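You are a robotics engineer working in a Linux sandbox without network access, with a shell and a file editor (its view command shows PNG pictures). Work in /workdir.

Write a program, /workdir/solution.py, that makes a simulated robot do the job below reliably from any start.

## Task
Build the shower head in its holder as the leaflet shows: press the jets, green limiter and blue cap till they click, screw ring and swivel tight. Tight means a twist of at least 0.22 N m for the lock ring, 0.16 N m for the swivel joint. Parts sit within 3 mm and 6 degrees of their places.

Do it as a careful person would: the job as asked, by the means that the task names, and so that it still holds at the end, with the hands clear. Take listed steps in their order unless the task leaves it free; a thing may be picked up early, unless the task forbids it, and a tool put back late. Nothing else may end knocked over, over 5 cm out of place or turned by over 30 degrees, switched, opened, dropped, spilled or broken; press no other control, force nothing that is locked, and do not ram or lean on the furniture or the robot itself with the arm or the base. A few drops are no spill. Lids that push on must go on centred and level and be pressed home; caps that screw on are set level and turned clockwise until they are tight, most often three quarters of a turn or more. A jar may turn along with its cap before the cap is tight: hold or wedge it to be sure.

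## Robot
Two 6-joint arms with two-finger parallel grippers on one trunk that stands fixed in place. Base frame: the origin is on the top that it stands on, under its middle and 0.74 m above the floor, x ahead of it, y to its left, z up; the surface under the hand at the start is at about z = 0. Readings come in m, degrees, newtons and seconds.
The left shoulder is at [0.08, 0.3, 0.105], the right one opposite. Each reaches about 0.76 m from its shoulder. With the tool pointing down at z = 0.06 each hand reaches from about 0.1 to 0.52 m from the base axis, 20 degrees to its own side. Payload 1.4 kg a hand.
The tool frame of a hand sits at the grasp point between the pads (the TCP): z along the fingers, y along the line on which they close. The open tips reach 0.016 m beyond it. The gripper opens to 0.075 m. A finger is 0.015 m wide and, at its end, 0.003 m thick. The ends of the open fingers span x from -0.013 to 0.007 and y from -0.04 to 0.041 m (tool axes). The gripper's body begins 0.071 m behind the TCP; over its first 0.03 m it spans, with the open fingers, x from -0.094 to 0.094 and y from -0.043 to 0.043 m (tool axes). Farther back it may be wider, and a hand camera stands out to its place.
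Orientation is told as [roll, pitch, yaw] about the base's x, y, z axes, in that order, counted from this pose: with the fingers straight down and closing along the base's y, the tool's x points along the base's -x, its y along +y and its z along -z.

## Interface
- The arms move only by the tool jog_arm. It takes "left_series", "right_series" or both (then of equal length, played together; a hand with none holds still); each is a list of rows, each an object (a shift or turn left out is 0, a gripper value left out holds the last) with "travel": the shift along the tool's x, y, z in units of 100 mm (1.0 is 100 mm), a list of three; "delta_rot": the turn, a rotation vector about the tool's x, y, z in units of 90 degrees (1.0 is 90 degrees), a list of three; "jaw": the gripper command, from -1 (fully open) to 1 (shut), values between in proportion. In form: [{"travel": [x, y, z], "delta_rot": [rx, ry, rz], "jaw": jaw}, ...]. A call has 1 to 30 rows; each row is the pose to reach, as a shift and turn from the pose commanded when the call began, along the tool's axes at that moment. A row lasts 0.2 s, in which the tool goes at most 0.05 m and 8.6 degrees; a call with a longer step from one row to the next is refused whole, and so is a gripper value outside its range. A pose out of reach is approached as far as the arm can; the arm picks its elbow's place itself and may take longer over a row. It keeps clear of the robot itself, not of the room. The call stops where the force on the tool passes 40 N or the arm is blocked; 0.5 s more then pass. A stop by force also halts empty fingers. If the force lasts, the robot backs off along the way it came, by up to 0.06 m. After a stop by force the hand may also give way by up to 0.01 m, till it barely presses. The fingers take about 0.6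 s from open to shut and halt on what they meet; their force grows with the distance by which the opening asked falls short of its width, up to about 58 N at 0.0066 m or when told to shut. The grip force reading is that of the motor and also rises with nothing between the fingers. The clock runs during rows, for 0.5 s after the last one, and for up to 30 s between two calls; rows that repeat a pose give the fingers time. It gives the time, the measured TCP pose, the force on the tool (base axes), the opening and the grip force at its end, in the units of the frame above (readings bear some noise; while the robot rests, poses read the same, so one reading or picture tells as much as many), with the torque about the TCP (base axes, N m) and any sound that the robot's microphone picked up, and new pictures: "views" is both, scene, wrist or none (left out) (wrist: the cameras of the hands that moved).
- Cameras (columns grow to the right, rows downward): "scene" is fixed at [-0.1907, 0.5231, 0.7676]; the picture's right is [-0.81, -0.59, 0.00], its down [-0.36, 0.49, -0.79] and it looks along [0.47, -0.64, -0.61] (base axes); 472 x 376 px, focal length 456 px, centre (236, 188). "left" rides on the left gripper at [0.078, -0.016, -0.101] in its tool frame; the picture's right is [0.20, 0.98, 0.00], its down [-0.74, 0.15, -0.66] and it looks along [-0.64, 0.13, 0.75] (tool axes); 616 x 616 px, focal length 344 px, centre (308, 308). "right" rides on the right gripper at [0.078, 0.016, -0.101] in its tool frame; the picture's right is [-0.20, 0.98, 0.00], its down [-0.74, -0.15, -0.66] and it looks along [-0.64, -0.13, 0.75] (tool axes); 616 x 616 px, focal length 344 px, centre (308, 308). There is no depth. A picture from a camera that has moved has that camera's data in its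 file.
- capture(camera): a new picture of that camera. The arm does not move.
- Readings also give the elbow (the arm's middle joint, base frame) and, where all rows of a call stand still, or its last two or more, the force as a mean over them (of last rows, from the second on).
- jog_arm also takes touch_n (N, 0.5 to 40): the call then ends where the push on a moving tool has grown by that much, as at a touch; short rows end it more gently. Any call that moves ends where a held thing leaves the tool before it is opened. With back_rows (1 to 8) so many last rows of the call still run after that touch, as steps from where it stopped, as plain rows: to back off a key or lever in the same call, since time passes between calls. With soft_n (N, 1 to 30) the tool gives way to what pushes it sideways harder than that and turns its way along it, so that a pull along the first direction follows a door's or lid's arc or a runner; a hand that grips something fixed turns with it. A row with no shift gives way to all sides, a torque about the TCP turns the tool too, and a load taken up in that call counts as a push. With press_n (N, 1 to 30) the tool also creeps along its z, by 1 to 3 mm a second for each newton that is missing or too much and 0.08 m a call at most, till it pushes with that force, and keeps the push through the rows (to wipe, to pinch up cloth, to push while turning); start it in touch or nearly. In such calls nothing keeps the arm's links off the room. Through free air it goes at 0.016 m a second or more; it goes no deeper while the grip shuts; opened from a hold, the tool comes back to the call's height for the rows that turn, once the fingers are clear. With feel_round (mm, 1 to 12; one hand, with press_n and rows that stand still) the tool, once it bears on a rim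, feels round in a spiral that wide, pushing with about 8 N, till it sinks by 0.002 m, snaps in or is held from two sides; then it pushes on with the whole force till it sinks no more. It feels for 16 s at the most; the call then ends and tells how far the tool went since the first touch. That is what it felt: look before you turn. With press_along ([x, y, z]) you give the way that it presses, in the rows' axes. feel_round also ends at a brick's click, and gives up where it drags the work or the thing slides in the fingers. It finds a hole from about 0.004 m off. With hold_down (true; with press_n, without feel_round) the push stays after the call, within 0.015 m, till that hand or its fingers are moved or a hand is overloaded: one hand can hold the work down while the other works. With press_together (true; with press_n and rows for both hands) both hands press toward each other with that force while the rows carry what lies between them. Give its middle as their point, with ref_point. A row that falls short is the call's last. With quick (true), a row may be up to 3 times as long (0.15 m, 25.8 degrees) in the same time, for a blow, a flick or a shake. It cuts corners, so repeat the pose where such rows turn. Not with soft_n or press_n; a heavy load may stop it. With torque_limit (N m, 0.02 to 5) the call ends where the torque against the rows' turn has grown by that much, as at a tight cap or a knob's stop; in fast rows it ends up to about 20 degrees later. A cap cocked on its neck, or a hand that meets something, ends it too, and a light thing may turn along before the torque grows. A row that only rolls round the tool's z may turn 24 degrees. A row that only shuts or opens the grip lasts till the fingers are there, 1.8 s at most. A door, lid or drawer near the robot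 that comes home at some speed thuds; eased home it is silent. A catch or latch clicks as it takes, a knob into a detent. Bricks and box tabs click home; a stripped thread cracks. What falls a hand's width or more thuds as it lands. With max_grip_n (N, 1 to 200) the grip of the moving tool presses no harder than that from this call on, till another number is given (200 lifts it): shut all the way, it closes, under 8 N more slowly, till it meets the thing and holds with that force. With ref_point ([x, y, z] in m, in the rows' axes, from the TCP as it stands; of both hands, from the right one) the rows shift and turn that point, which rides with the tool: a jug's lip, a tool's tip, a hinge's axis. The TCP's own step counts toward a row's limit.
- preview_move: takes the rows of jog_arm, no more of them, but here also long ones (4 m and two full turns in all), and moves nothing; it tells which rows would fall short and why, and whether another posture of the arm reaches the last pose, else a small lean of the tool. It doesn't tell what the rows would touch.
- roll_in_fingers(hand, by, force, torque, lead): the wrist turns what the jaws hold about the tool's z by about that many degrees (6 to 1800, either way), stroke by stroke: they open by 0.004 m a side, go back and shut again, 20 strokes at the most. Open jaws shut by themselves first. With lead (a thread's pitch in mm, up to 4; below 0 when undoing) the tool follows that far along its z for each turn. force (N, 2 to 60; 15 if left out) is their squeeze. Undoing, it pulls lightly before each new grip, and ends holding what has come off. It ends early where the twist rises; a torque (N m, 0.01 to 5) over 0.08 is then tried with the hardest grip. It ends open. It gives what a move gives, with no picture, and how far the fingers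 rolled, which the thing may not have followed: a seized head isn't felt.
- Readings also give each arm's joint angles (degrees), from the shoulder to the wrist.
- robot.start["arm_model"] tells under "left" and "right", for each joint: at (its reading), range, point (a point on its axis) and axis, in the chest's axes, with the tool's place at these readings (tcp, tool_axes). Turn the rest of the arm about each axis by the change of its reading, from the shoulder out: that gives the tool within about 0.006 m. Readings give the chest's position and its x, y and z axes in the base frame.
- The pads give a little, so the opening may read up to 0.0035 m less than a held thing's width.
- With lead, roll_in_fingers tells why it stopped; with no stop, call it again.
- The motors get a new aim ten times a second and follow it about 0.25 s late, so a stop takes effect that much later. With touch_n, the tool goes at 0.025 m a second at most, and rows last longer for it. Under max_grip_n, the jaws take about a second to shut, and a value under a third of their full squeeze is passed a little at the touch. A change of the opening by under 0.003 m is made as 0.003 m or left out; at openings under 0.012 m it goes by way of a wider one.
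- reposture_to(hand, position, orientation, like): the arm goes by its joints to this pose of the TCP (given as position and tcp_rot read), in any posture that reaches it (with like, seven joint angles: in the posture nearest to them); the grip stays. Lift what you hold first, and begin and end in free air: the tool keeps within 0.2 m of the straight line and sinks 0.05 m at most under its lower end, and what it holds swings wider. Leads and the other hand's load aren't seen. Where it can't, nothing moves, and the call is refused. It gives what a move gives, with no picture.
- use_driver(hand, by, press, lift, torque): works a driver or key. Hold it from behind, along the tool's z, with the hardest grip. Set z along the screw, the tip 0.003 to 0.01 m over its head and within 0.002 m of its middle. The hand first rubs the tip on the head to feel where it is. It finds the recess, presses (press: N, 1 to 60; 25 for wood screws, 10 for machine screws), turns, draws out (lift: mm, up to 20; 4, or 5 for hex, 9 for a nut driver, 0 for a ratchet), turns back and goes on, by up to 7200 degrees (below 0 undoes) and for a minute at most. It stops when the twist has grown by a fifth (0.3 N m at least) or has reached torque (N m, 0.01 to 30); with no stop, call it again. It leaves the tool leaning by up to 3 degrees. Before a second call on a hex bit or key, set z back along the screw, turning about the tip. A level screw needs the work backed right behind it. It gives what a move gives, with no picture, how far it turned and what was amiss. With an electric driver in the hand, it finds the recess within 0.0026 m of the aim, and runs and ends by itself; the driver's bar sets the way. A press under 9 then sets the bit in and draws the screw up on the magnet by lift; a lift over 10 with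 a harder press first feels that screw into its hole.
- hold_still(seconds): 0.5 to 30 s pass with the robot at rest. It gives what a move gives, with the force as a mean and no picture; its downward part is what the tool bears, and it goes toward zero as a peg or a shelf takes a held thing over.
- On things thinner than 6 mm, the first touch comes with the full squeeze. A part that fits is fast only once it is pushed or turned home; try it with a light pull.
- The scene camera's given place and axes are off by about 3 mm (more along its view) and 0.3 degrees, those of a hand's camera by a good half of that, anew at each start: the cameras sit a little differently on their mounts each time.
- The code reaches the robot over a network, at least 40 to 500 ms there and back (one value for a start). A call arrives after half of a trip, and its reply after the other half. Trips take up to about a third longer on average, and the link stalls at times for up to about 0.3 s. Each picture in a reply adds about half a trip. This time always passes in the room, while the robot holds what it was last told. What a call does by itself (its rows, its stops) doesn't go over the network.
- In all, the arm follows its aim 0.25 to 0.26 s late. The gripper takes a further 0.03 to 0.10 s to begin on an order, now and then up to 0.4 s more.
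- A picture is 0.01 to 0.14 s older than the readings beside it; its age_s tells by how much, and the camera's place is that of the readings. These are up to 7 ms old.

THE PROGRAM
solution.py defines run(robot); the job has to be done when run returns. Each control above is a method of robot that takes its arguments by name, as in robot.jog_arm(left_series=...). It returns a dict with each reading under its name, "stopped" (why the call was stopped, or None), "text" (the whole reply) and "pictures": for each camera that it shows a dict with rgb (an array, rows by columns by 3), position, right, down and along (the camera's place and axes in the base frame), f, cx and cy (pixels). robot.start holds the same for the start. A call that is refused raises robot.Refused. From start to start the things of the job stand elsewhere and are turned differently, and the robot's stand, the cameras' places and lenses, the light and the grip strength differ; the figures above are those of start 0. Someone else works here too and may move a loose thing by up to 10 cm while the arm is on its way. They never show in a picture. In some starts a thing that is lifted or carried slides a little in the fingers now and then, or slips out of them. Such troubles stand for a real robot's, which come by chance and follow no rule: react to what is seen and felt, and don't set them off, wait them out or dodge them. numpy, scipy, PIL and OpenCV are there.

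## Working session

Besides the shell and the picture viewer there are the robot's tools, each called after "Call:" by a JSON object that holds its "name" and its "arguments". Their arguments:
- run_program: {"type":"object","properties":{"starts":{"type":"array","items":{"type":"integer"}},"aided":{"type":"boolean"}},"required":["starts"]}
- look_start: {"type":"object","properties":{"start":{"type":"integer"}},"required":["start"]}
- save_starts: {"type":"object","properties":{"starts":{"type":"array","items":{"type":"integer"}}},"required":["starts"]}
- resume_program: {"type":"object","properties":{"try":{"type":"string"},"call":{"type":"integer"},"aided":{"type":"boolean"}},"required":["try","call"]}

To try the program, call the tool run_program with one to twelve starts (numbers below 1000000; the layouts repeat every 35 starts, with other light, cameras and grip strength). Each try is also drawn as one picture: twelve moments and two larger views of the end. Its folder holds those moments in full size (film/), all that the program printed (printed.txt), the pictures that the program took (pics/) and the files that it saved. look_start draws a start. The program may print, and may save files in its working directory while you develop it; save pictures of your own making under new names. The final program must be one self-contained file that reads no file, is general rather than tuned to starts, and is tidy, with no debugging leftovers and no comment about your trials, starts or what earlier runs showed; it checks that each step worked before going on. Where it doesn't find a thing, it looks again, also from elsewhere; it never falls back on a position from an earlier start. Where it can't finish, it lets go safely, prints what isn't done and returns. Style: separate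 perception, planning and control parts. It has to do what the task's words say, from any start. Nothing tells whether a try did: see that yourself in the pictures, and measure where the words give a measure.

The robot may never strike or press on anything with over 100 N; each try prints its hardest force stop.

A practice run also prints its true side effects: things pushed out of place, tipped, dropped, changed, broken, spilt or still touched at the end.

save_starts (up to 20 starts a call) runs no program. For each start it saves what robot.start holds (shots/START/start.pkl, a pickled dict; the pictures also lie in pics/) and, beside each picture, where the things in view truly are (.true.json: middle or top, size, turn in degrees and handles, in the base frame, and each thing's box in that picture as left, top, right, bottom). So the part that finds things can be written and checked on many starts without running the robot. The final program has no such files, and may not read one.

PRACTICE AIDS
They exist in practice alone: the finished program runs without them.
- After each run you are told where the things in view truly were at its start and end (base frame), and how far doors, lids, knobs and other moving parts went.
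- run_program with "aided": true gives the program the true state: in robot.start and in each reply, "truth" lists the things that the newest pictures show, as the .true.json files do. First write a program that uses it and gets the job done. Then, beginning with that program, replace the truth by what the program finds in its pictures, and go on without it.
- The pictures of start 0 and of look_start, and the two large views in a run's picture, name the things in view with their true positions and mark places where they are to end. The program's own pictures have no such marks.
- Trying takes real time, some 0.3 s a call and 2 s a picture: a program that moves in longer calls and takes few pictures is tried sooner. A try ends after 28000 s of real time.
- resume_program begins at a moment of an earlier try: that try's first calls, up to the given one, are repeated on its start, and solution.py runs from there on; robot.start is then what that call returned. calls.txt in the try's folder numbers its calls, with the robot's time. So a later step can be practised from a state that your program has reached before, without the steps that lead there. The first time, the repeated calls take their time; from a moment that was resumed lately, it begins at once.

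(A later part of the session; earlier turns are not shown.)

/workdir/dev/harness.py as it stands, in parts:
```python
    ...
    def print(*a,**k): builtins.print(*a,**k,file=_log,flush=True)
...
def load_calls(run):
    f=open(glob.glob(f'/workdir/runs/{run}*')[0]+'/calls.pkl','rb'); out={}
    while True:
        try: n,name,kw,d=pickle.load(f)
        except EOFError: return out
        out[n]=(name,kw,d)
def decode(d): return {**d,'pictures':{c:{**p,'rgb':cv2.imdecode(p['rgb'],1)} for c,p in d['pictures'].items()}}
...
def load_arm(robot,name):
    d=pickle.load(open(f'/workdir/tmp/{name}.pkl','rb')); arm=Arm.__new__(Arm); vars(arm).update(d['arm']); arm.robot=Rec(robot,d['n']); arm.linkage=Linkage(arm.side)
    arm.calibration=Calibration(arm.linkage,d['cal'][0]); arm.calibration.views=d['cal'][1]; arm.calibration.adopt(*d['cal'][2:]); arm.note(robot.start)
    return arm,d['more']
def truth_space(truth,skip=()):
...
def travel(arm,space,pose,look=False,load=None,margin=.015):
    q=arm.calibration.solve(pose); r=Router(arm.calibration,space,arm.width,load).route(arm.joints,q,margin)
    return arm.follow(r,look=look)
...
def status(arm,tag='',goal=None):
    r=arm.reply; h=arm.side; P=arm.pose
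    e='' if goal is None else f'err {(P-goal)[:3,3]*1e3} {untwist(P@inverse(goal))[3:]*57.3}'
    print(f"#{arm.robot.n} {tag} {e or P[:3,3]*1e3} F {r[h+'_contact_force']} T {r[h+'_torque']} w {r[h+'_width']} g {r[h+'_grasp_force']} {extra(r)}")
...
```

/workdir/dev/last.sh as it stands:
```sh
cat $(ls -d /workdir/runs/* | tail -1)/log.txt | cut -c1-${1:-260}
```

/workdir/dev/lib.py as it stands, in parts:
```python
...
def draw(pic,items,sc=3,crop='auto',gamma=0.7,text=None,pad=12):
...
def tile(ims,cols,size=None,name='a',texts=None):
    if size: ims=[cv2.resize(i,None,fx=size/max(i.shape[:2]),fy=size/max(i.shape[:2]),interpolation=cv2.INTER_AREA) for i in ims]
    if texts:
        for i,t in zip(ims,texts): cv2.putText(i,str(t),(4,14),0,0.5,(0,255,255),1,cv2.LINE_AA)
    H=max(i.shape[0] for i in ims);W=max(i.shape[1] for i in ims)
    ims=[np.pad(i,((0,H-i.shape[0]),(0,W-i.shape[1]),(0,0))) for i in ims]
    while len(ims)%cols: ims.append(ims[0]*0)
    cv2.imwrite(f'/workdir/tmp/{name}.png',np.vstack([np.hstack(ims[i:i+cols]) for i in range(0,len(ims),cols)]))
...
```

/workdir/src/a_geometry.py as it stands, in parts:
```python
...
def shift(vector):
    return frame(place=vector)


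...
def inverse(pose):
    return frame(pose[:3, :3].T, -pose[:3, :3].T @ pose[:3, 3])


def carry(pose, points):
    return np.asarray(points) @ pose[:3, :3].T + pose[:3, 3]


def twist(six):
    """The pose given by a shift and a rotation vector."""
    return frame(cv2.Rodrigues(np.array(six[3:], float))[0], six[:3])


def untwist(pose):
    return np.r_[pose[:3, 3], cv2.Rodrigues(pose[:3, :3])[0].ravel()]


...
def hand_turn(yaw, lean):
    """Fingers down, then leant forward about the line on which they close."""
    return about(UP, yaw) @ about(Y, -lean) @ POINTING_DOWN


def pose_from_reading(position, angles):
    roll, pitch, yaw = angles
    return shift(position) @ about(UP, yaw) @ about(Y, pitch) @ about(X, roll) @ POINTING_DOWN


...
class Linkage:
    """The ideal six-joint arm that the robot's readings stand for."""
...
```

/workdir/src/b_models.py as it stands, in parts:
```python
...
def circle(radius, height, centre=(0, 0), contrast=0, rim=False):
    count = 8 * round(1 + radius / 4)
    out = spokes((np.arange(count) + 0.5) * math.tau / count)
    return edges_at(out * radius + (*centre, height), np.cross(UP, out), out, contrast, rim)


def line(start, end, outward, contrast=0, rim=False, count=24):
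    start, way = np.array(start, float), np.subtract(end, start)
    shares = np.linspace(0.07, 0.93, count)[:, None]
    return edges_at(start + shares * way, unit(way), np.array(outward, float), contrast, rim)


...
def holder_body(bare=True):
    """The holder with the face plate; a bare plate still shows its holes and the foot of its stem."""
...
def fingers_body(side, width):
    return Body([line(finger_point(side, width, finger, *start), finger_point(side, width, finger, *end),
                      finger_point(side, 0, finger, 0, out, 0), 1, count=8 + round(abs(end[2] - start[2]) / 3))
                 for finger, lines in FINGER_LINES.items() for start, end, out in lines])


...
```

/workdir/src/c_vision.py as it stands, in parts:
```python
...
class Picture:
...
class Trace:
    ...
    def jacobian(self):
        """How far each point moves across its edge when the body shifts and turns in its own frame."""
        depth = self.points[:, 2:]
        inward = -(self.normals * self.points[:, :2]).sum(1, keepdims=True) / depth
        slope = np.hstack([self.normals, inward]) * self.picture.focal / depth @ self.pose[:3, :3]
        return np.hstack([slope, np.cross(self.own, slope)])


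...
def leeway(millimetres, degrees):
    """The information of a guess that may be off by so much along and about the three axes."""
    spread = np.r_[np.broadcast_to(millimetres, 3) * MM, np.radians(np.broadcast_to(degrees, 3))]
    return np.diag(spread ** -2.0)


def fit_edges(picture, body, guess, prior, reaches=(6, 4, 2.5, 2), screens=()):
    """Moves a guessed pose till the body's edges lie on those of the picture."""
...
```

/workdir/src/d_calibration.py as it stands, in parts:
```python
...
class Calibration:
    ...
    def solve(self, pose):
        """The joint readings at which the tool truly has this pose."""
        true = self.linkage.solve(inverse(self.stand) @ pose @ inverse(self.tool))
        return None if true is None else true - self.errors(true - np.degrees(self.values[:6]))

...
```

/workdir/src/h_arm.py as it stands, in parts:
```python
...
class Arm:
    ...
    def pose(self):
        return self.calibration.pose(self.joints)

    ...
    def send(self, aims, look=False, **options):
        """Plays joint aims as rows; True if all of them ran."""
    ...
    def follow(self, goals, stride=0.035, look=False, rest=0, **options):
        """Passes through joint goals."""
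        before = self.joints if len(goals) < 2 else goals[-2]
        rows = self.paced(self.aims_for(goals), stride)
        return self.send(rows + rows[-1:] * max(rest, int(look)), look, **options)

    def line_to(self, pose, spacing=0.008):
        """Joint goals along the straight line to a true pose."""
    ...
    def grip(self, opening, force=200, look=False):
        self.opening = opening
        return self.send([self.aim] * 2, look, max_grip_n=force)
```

```bash
cd /workdir; dev/last.sh 500
```

```text
#33 feel err [ 4.48  1.3  -2.44] [ 0.11 -2.91 -0.42] F [-2.6, -0.9, 8.7] T [-0.06, -0.07, 0.0] w 0.0253 g 56.7 the right tool went since the first touch: [-0.0002, 0.0001, -0.0004]
   truth [([0.33, -0.273, 0.03], 2), ([0.36, -0.308, 0.053], 0)]
17.599999999999994
#34 open err [ 2.01  6.44 -6.51] [ 1.09 -2.03  0.3 ] F [-2.3, 2.5, 6.6] T [-0.21, -0.01, 0.02] w 0.0401 g 0.1 
   truth [([0.327, -0.274, 0.028], 22), ([0.36, -0.308, 0.053], 0)]
#35 up err [ -5.48   1.36 -11.65] [0.41 2.22 0.81] F [-1.2, 0.0, -0.7] T [-0.01, 0.01, -0.01] w 0.0403 g 0.1 
   truth [([0.325, -0.275, 0.024], 0), ([0.359, -0.309, 0.053], 0)]
0 plain [ 0.3  -0.21 -0.17  0.91 -2.13  0.04] dither [ 0.02  0.04 -0.04  0.36  0.01  0.01] later [-0.01  0.04 -0.04  0.35  0.   -0.01]
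1 plain [ 0.29  0.07  0.32 -0.14 -0.07 -0.07] dither [-0.08  0.11  0.38 -0.06 -0.18 -0.17] later [-0.06  0.13  0.35 -0.06 -0.18 -0.15]
0 plain [-0.34 -0.07  0.15 -0.05 -0.24 -0.24] dither [-0.04  0.05  0.1   0.05 -0.16 -0.3 ] later [-0.04  0.05  0.12  0.03 -0.16 -0.3 ]
1 plain [-0.28 -0.48  0.35 -0.06 -0.35 -0.48] dither [-0.05 -0.01  0.17  0.24 -0.04  0.06] later [-0.06  0.01  0.15  0.23 -0.05  0.04]
```

```bash
cd /workdir; cat > solution.py <<'E'
exec(open('/workdir/dev/harness.py').read())
def run(robot):
    arm,more=load_arm(robot,'cal18'); rec=arm.robot; truth=more['truth']; H=more['H']; space=truth_space(truth); body=holder_body()
    P=shift((.33,-.5,.08))@hand_turn(-30,15); travel(arm,space,P); q=arm.calibration.solve(P); D=[]
    def log(tag): D.append((tag,arm.aim.copy(),arm.reading.copy(),np.r_[arm.reply['right_contact_force'],arm.reply['right_torque']],arm.pose,arm.reply['clock']))
    for a in np.r_[np.arange(0,2,.125),np.arange(2,-2,-.125),np.arange(-2,1,.125),np.arange(1,-.5,-.125),np.arange(-.5,.5,.125)]:
        arm.send([q+a]); log('stair')
    arm.grip(0)
    for c,yaw,lean in(((.36,-.48),-30,15),((.2,-.48),20,10),((.43,-.5),-80,30)):
        P=shift((*c,0))@hand_turn(yaw,lean)@shift((0,0,-.016)); travel(arm,space,shift(UP*.03)@P); arm.follow(arm.line_to(shift(UP*.003)@P)); q=arm.calibration.solve(P)
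        J=arm.linkage.jacobian(q,carry(arm.linkage.pose(q),(0,0,.016))); KP=np.array([80,80,80,10,10,10.])
        for F in([0,0,-2],[0,0,-5],[0,0,-10],[0,0,-15],[0,0,-20],[4,0,-20],[0,4,-20],[-4,0,-20],[0,-4,-20],[0,0,-28],[0,0,-10],[0,0,0]):
            ok=arm.send([q+np.degrees(J[:3].T@F/KP)]*2,look=F[2]in(-5,-28,0)); log('press'); status(arm,str(F),P)
            if not ok: break
        arm.follow(arm.line_to(shift(UP*.03)@P))
    pickle.dump(D,open('/workdir/tmp/joint.pkl','wb'))
E
```

```text
(no output)
```

Call:
{"name": "resume_program", "arguments": {"try": "009_start18", "call": 16}}

```text
start 18: the program crashed; ended at 109 s after 103 calls; force stops 0; side effects: none; picture: runs/014_start18/film.png
truly, at the start (base frame, m): water spreader middle [0.291, 0.082, 0.007], turned -106.0 degrees; back shell middle [0.327, -0.649, 0.024], turned -5.0 degrees; grit filter middle [0.252, -0.099, 0.011], turned -1.0 degrees; jet insert middle [0.472, -0.317, 0.01], turned 177.0 degrees; jet insert middle [0.34, -0.027, 0.01], turned 34.0 degrees; jet insert middle [0.432, -0.168, 0.01], turned -76.0 degrees; jet insert middle [0.411, -0.001, 0.01], turned 146.0 degrees; lock ring middle [0.234, -0.419, 0.006], turned -162.0 degrees; flow limiter middle [0.179, -0.552, 0.008], turned -127.0 degrees; swivel joint middle [0.154, -0.356, 0.016], turned -60.0 degrees; dust cap middle [0.236, -0.169, 0.009], turned 133.0 degrees; shower face plate middle [0.36, -0.308, 0.053], turned -90.0 degrees; leaflet middle [0.615, -0.281, 0.133], turned -92.0 degrees
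truly, at the end (base frame, m): water spreader middle [0.291, 0.082, 0.007], turned -106.0 degrees; back shell middle [0.327, -0.649, 0.024], turned -5.0 degrees; grit filter middle [0.252, -0.099, 0.011], turned -1.0 degrees; jet insert middle [0.472, -0.317, 0.01], turned 177.0 degrees; jet insert middle [0.34, -0.027, 0.01], turned 34.0 degrees; jet insert middle [0.432, -0.168, 0.01], turned -76.0 degrees; jet insert middle [0.411, -0.001, 0.01], turned 146.0 degrees; flow limiter middle [0.179, -0.552, 0.008], turned -127.0 degrees; dust cap middle [0.236, -0.169, 0.009], turned 133.0 degrees; shower face plate middle [0.36, -0.308, 0.053], turned -90.0 degrees; leaflet middle [0.615, -0.281, 0.133], turned -92.0 degrees
Traceback (most recent call last):
  File "solution.py", line 13, in run
    ok=arm.send([q+np.degrees(J[:3].T@F/KP)]*2,look=F[2]in(-5,-28,0)); log('press'); status(arm,str(F),P)
  File "/workdir/src/h_arm.py", line 51, in send
    reply = self.robot.jog_arm(**{f"{self.side}_series": rows}, views=views, **options)
  File "<string>", line 15, in call
Refused: row 1 steps farther than a row can; nothing moved
```

```bash
cd /workdir; dev/last.sh 150 | head -24; cat > tmp/t.py <<'E'
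exec(open('/workdir/dev/lib.py').read())
D=pickle.load(open('tmp/joint.pkl','rb')); K=Linkage('right')
S=[d for d in D if d[0]=='stair']; A=np.array([d[1] for d in S]); Q=np.array([d[2] for d in S]); ims=[]
for j in range(6):
    im=np.full((420,420,3),255,np.uint8); p=lambda a,q:(int(210+(a-A[0,j])*95),int(210-(q-A[0,j])*95))
    cv2.line(im,(0,420),(420,0),(200,200,200))
    for i in range(1,len(S)): cv2.line(im,p(A[i-1,j],Q[i-1,j]),p(A[i,j],Q[i,j]),(0,0,0) if i<80 else (0,0,255),1,cv2.LINE_AA); cv2.circle(im,p(A[i,j],Q[i,j]),2,(255,0,0),-1)
    ims.append(im)
tile(ims,3)
for tag in('stair','press'):
  P=[d for d in D if d[0]==tag]; E=np.radians([d[1]-d[2] for d in P]); T=np.array([-K.jacobian(d[2],K.pose(d[2])[:3,3]).T@d[3] for d in P])
  for j in range(6):
    c=np.polyfit(E[:,j],T[:,j],1); print(tag,j,c,np.std(T[:,j]-np.polyval(c,E[:,j])).round(3),np.ptp(T[:,j]).round(2))
E
python3 tmp/t.py
```

```text
#113 [0, 0, -2] err [-1.39  1.25  5.75] [ 0.19  0.37 -0.03] F [0.0, 1.7, 5.3] T [0.0, 0.02, 0.01] w 0.0 g 39.3 
#114 [0, 0, -5] err [-1.74  1.08  5.56] [ 0.27  0.32 -0.04] F [0.1, -0.2, 8.7] T [0.01, 0.01, -0.02] w 0.0 g 40.1 
#115 [0, 0, -10] err [-1.39  2.58  4.85] [0.29 0.43 0.06] F [0.3, -0.4, 13.2] T [0.03, 0.0, 0.0] w 0.0 g 40.3 
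#116 [0, 0, -15] err [-2.21  1.49  4.57] [ 0.41  0.45 -0.13] F [0.9, 0.2, 18.9] T [0.05, 0.07, 0.0] w 0.0 g 39.6 
#117 [0, 0, -20] err [-1.62  2.76  4.08] [ 0.52  0.43 -0.02] F [-0.4, 0.1, 22.7] T [0.04, 0.04, -0.01] w 0.0 g 39.6 
#118 [4, 0, -20] err [-1.3   1.91  4.09] [0.52 0.29 0.02] F [-4.1, 1.1, 23.0] T [0.01, 0.05, 0.04] w 0.0 g 39.6 Traceback (most recent call last):
  File "/workdir/tmp/t.py", line 2, in <module>
    D=pickle.load(open('tmp/joint.pkl','rb')); K=Linkage('right')
                  ~~~~^^^^^^^^^^^^^^^^^^^^^^
FileNotFoundError: [Errno 2] No such file or directory: 'tmp/joint.pkl'
```

View /workdir/tmp/a.png

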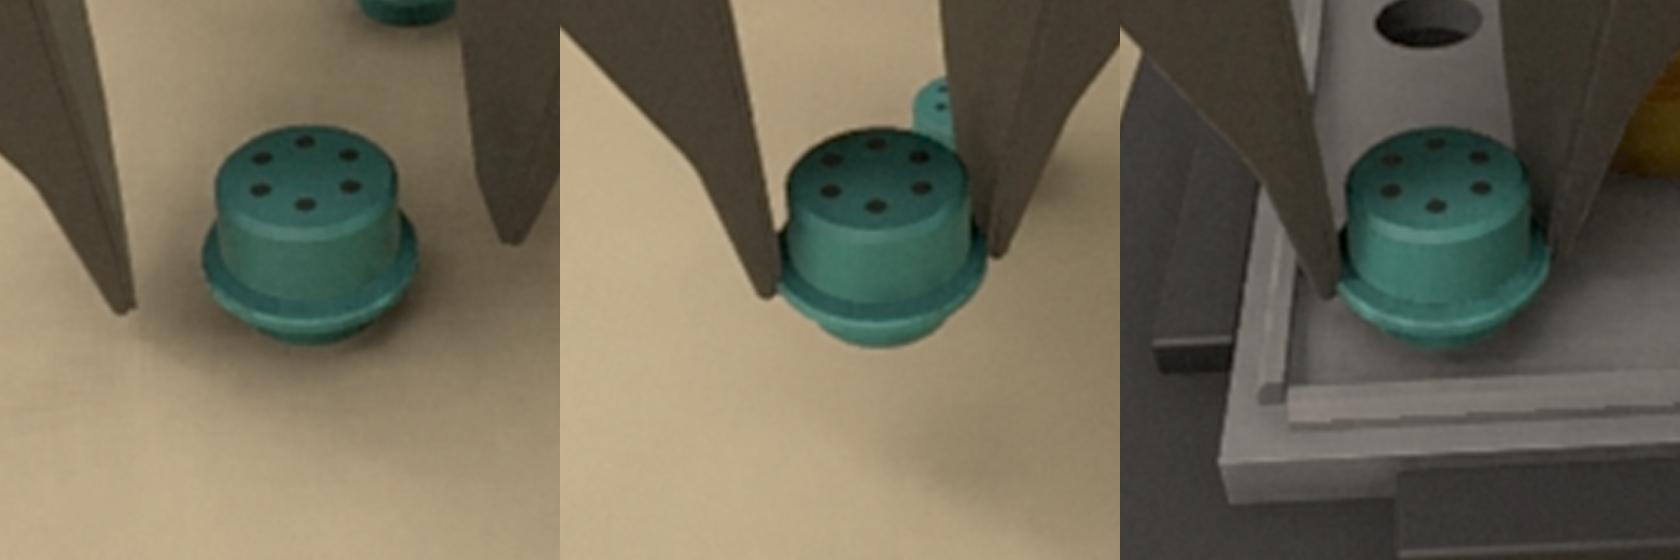

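```bash
cd /workdir; cat >> dev/harness.py <<'E'
def joint_log(run,state,side='right'):
    C=load_calls(run); K=Linkage(side); aim=pickle.load(open(f'/workdir/tmp/{state}.pkl','rb'))['arm']['aim']; D={}
    for n,(name,kw,d) in C.items():
        if name=='jog_arm':
            r=kw[side+'_series'][-1]; aim=K.solve(K.pose(aim)@twist(np.r_[np.array(r['travel'])/10,np.array(r['delta_rot'])*math.pi/2]))
        if side+'_position' in d: D[n]=(aim,K.solve(pose_from_reading(d[side+'_position'],d[side+'_tcp_rot'])),np.r_[d[side+'_contact_force'],d[side+'_torque']])
    return C,D
E
cat > tmp/t.py <<'E'
exec(open('/workdir/dev/harness.py').read())
C,D=joint_log('014','cal18'); K=Linkage('right')
S=[D[n] for n in range(18,110)]; A=np.array([d[0] for d in S]); Q=np.array([d[1] for d in S]); ims=[]
for j in range(6):
    im=np.full((420,420,3),255,np.uint8); p=lambda a,q:(int(210+(a-A[0,j])*95),int(210-(q-A[0,j])*95))
    cv2.line(im,(0,420),(420,0),(200,200,200))
    for i in range(1,len(S)): cv2.line(im,p(A[i-1,j],Q[i-1,j]),p(A[i,j],Q[i,j]),(0,0,0) if i<72 else (0,0,255),1,cv2.LINE_AA); cv2.circle(im,p(A[i,j],Q[i,j]),2,(255,0,0),-1)
    ims.append(im)
ims.insert(3,cv2.resize(draw(Picture(decode(C[114][2])['pictures']['right']),[],sc=4,crop=(250,170,400,320)),(420,420)))
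tile(ims,4)
for tag,R in(('stair',range(18,110)),('press',range(113,119))):
  P=[D[n] for n in R]; E=np.radians([d[0]-d[1] for d in P]); T=np.array([-K.jacobian(d[1],K.pose(d[1])[:3,3]).T@d[2] for d in P])
  for j in range(6):
    c=np.polyfit(E[:,j],T[:,j],1); print(tag,j,c,np.std(T[:,j]-np.polyval(c,E[:,j])).round(3),np.ptp(T[:,j]).round(2))
E
python3 tmp/t.py
```

```text
stair 0 [16.81  0.02] 0.183 1.06
stair 1 [15.33 -0.01] 0.21 1.35
stair 2 [10.96 -0.02] 0.406 1.83
stair 3 [-2.33  0.  ] 0.272 1.23
stair 4 [-3.7  -0.01] 0.09 0.54
stair 5 [4.32 0.  ] 0.038 0.24
press 0 [56.34 -0.06] 0.228 0.86
press 1 [79.17  0.43] 0.129 5.61
press 2 [81.22 -0.18] 0.283 4.33
press 3 [12.22  0.23] 0.131 1.08
press 4 [7.88 0.03] 0.095 0.49
press 5 [11.61  0.01] 0.023 0.16
```

View /workdir/tmp/a.png

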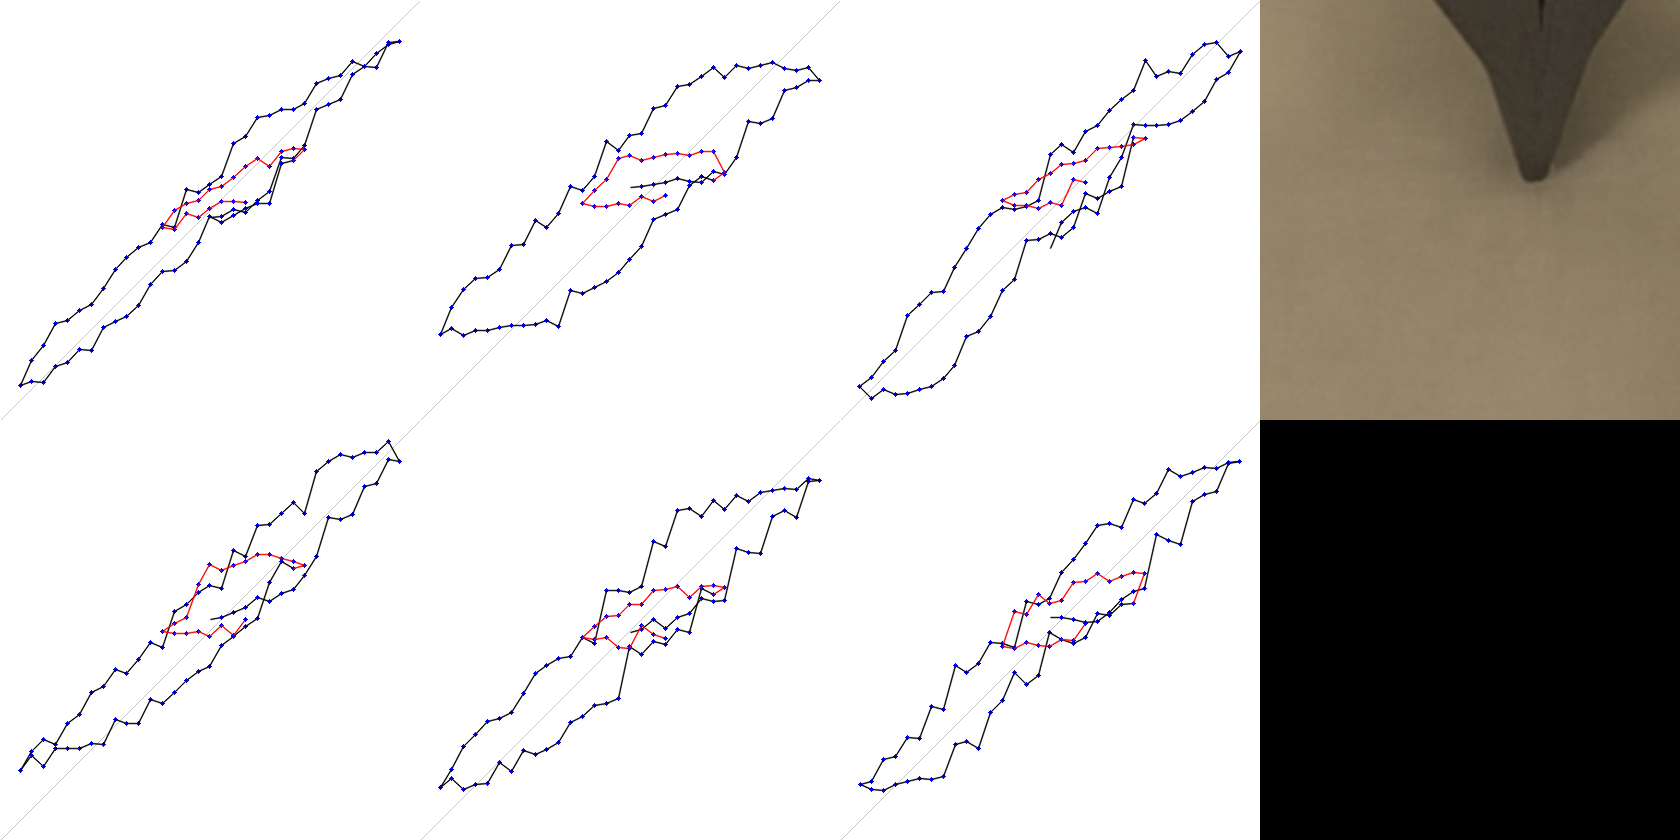

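```bash
cd /workdir; cat > tmp/t.py <<'E'
exec(open('/workdir/dev/harness.py').read())
S=pickle.load(open('tmp/jet18.pkl','rb')); M=S['cal'][0]; ims=[]
for run,n in(('012',24),('012',26),('014',114),('009',2)):
    d=decode(load_calls(run)[n][2]) if n!=24 else None
    if n==24: C=load_calls(run); d={**C[23][2],'pictures':decode(C[24][2])['pictures']}
    p=Picture(d['pictures']['right']); b=fingers_body('right',d['right_width']); items=[(b,inverse(M))]
    if n==26: items.append((JET.body,inverse(M)@S['more']['held']))
    m=fit_edges(p,b,inverse(M),leeway(2,.17)); print(n,d['right_width'],untwist(M@m.pose)[:3]*1e3,m.quality)
    ims.append(draw(p,items,sc=5,crop=(235,190,415,340) if n!=2 else (190,200,450,360)))
tile(ims,2,850)
E
python3 tmp/t.py
```

```text
24 0.0458 [-0.32 -1.64  2.92] 0.8900547427408475
26 0.0253 [-0.17 -1.59  2.44] 0.8453990161198719
114 0.0 [-0.44 -1.98  0.43] 0.4027511913576886
2 0.075 [-0.51 -1.7   3.48] 0.9348080397859444
```

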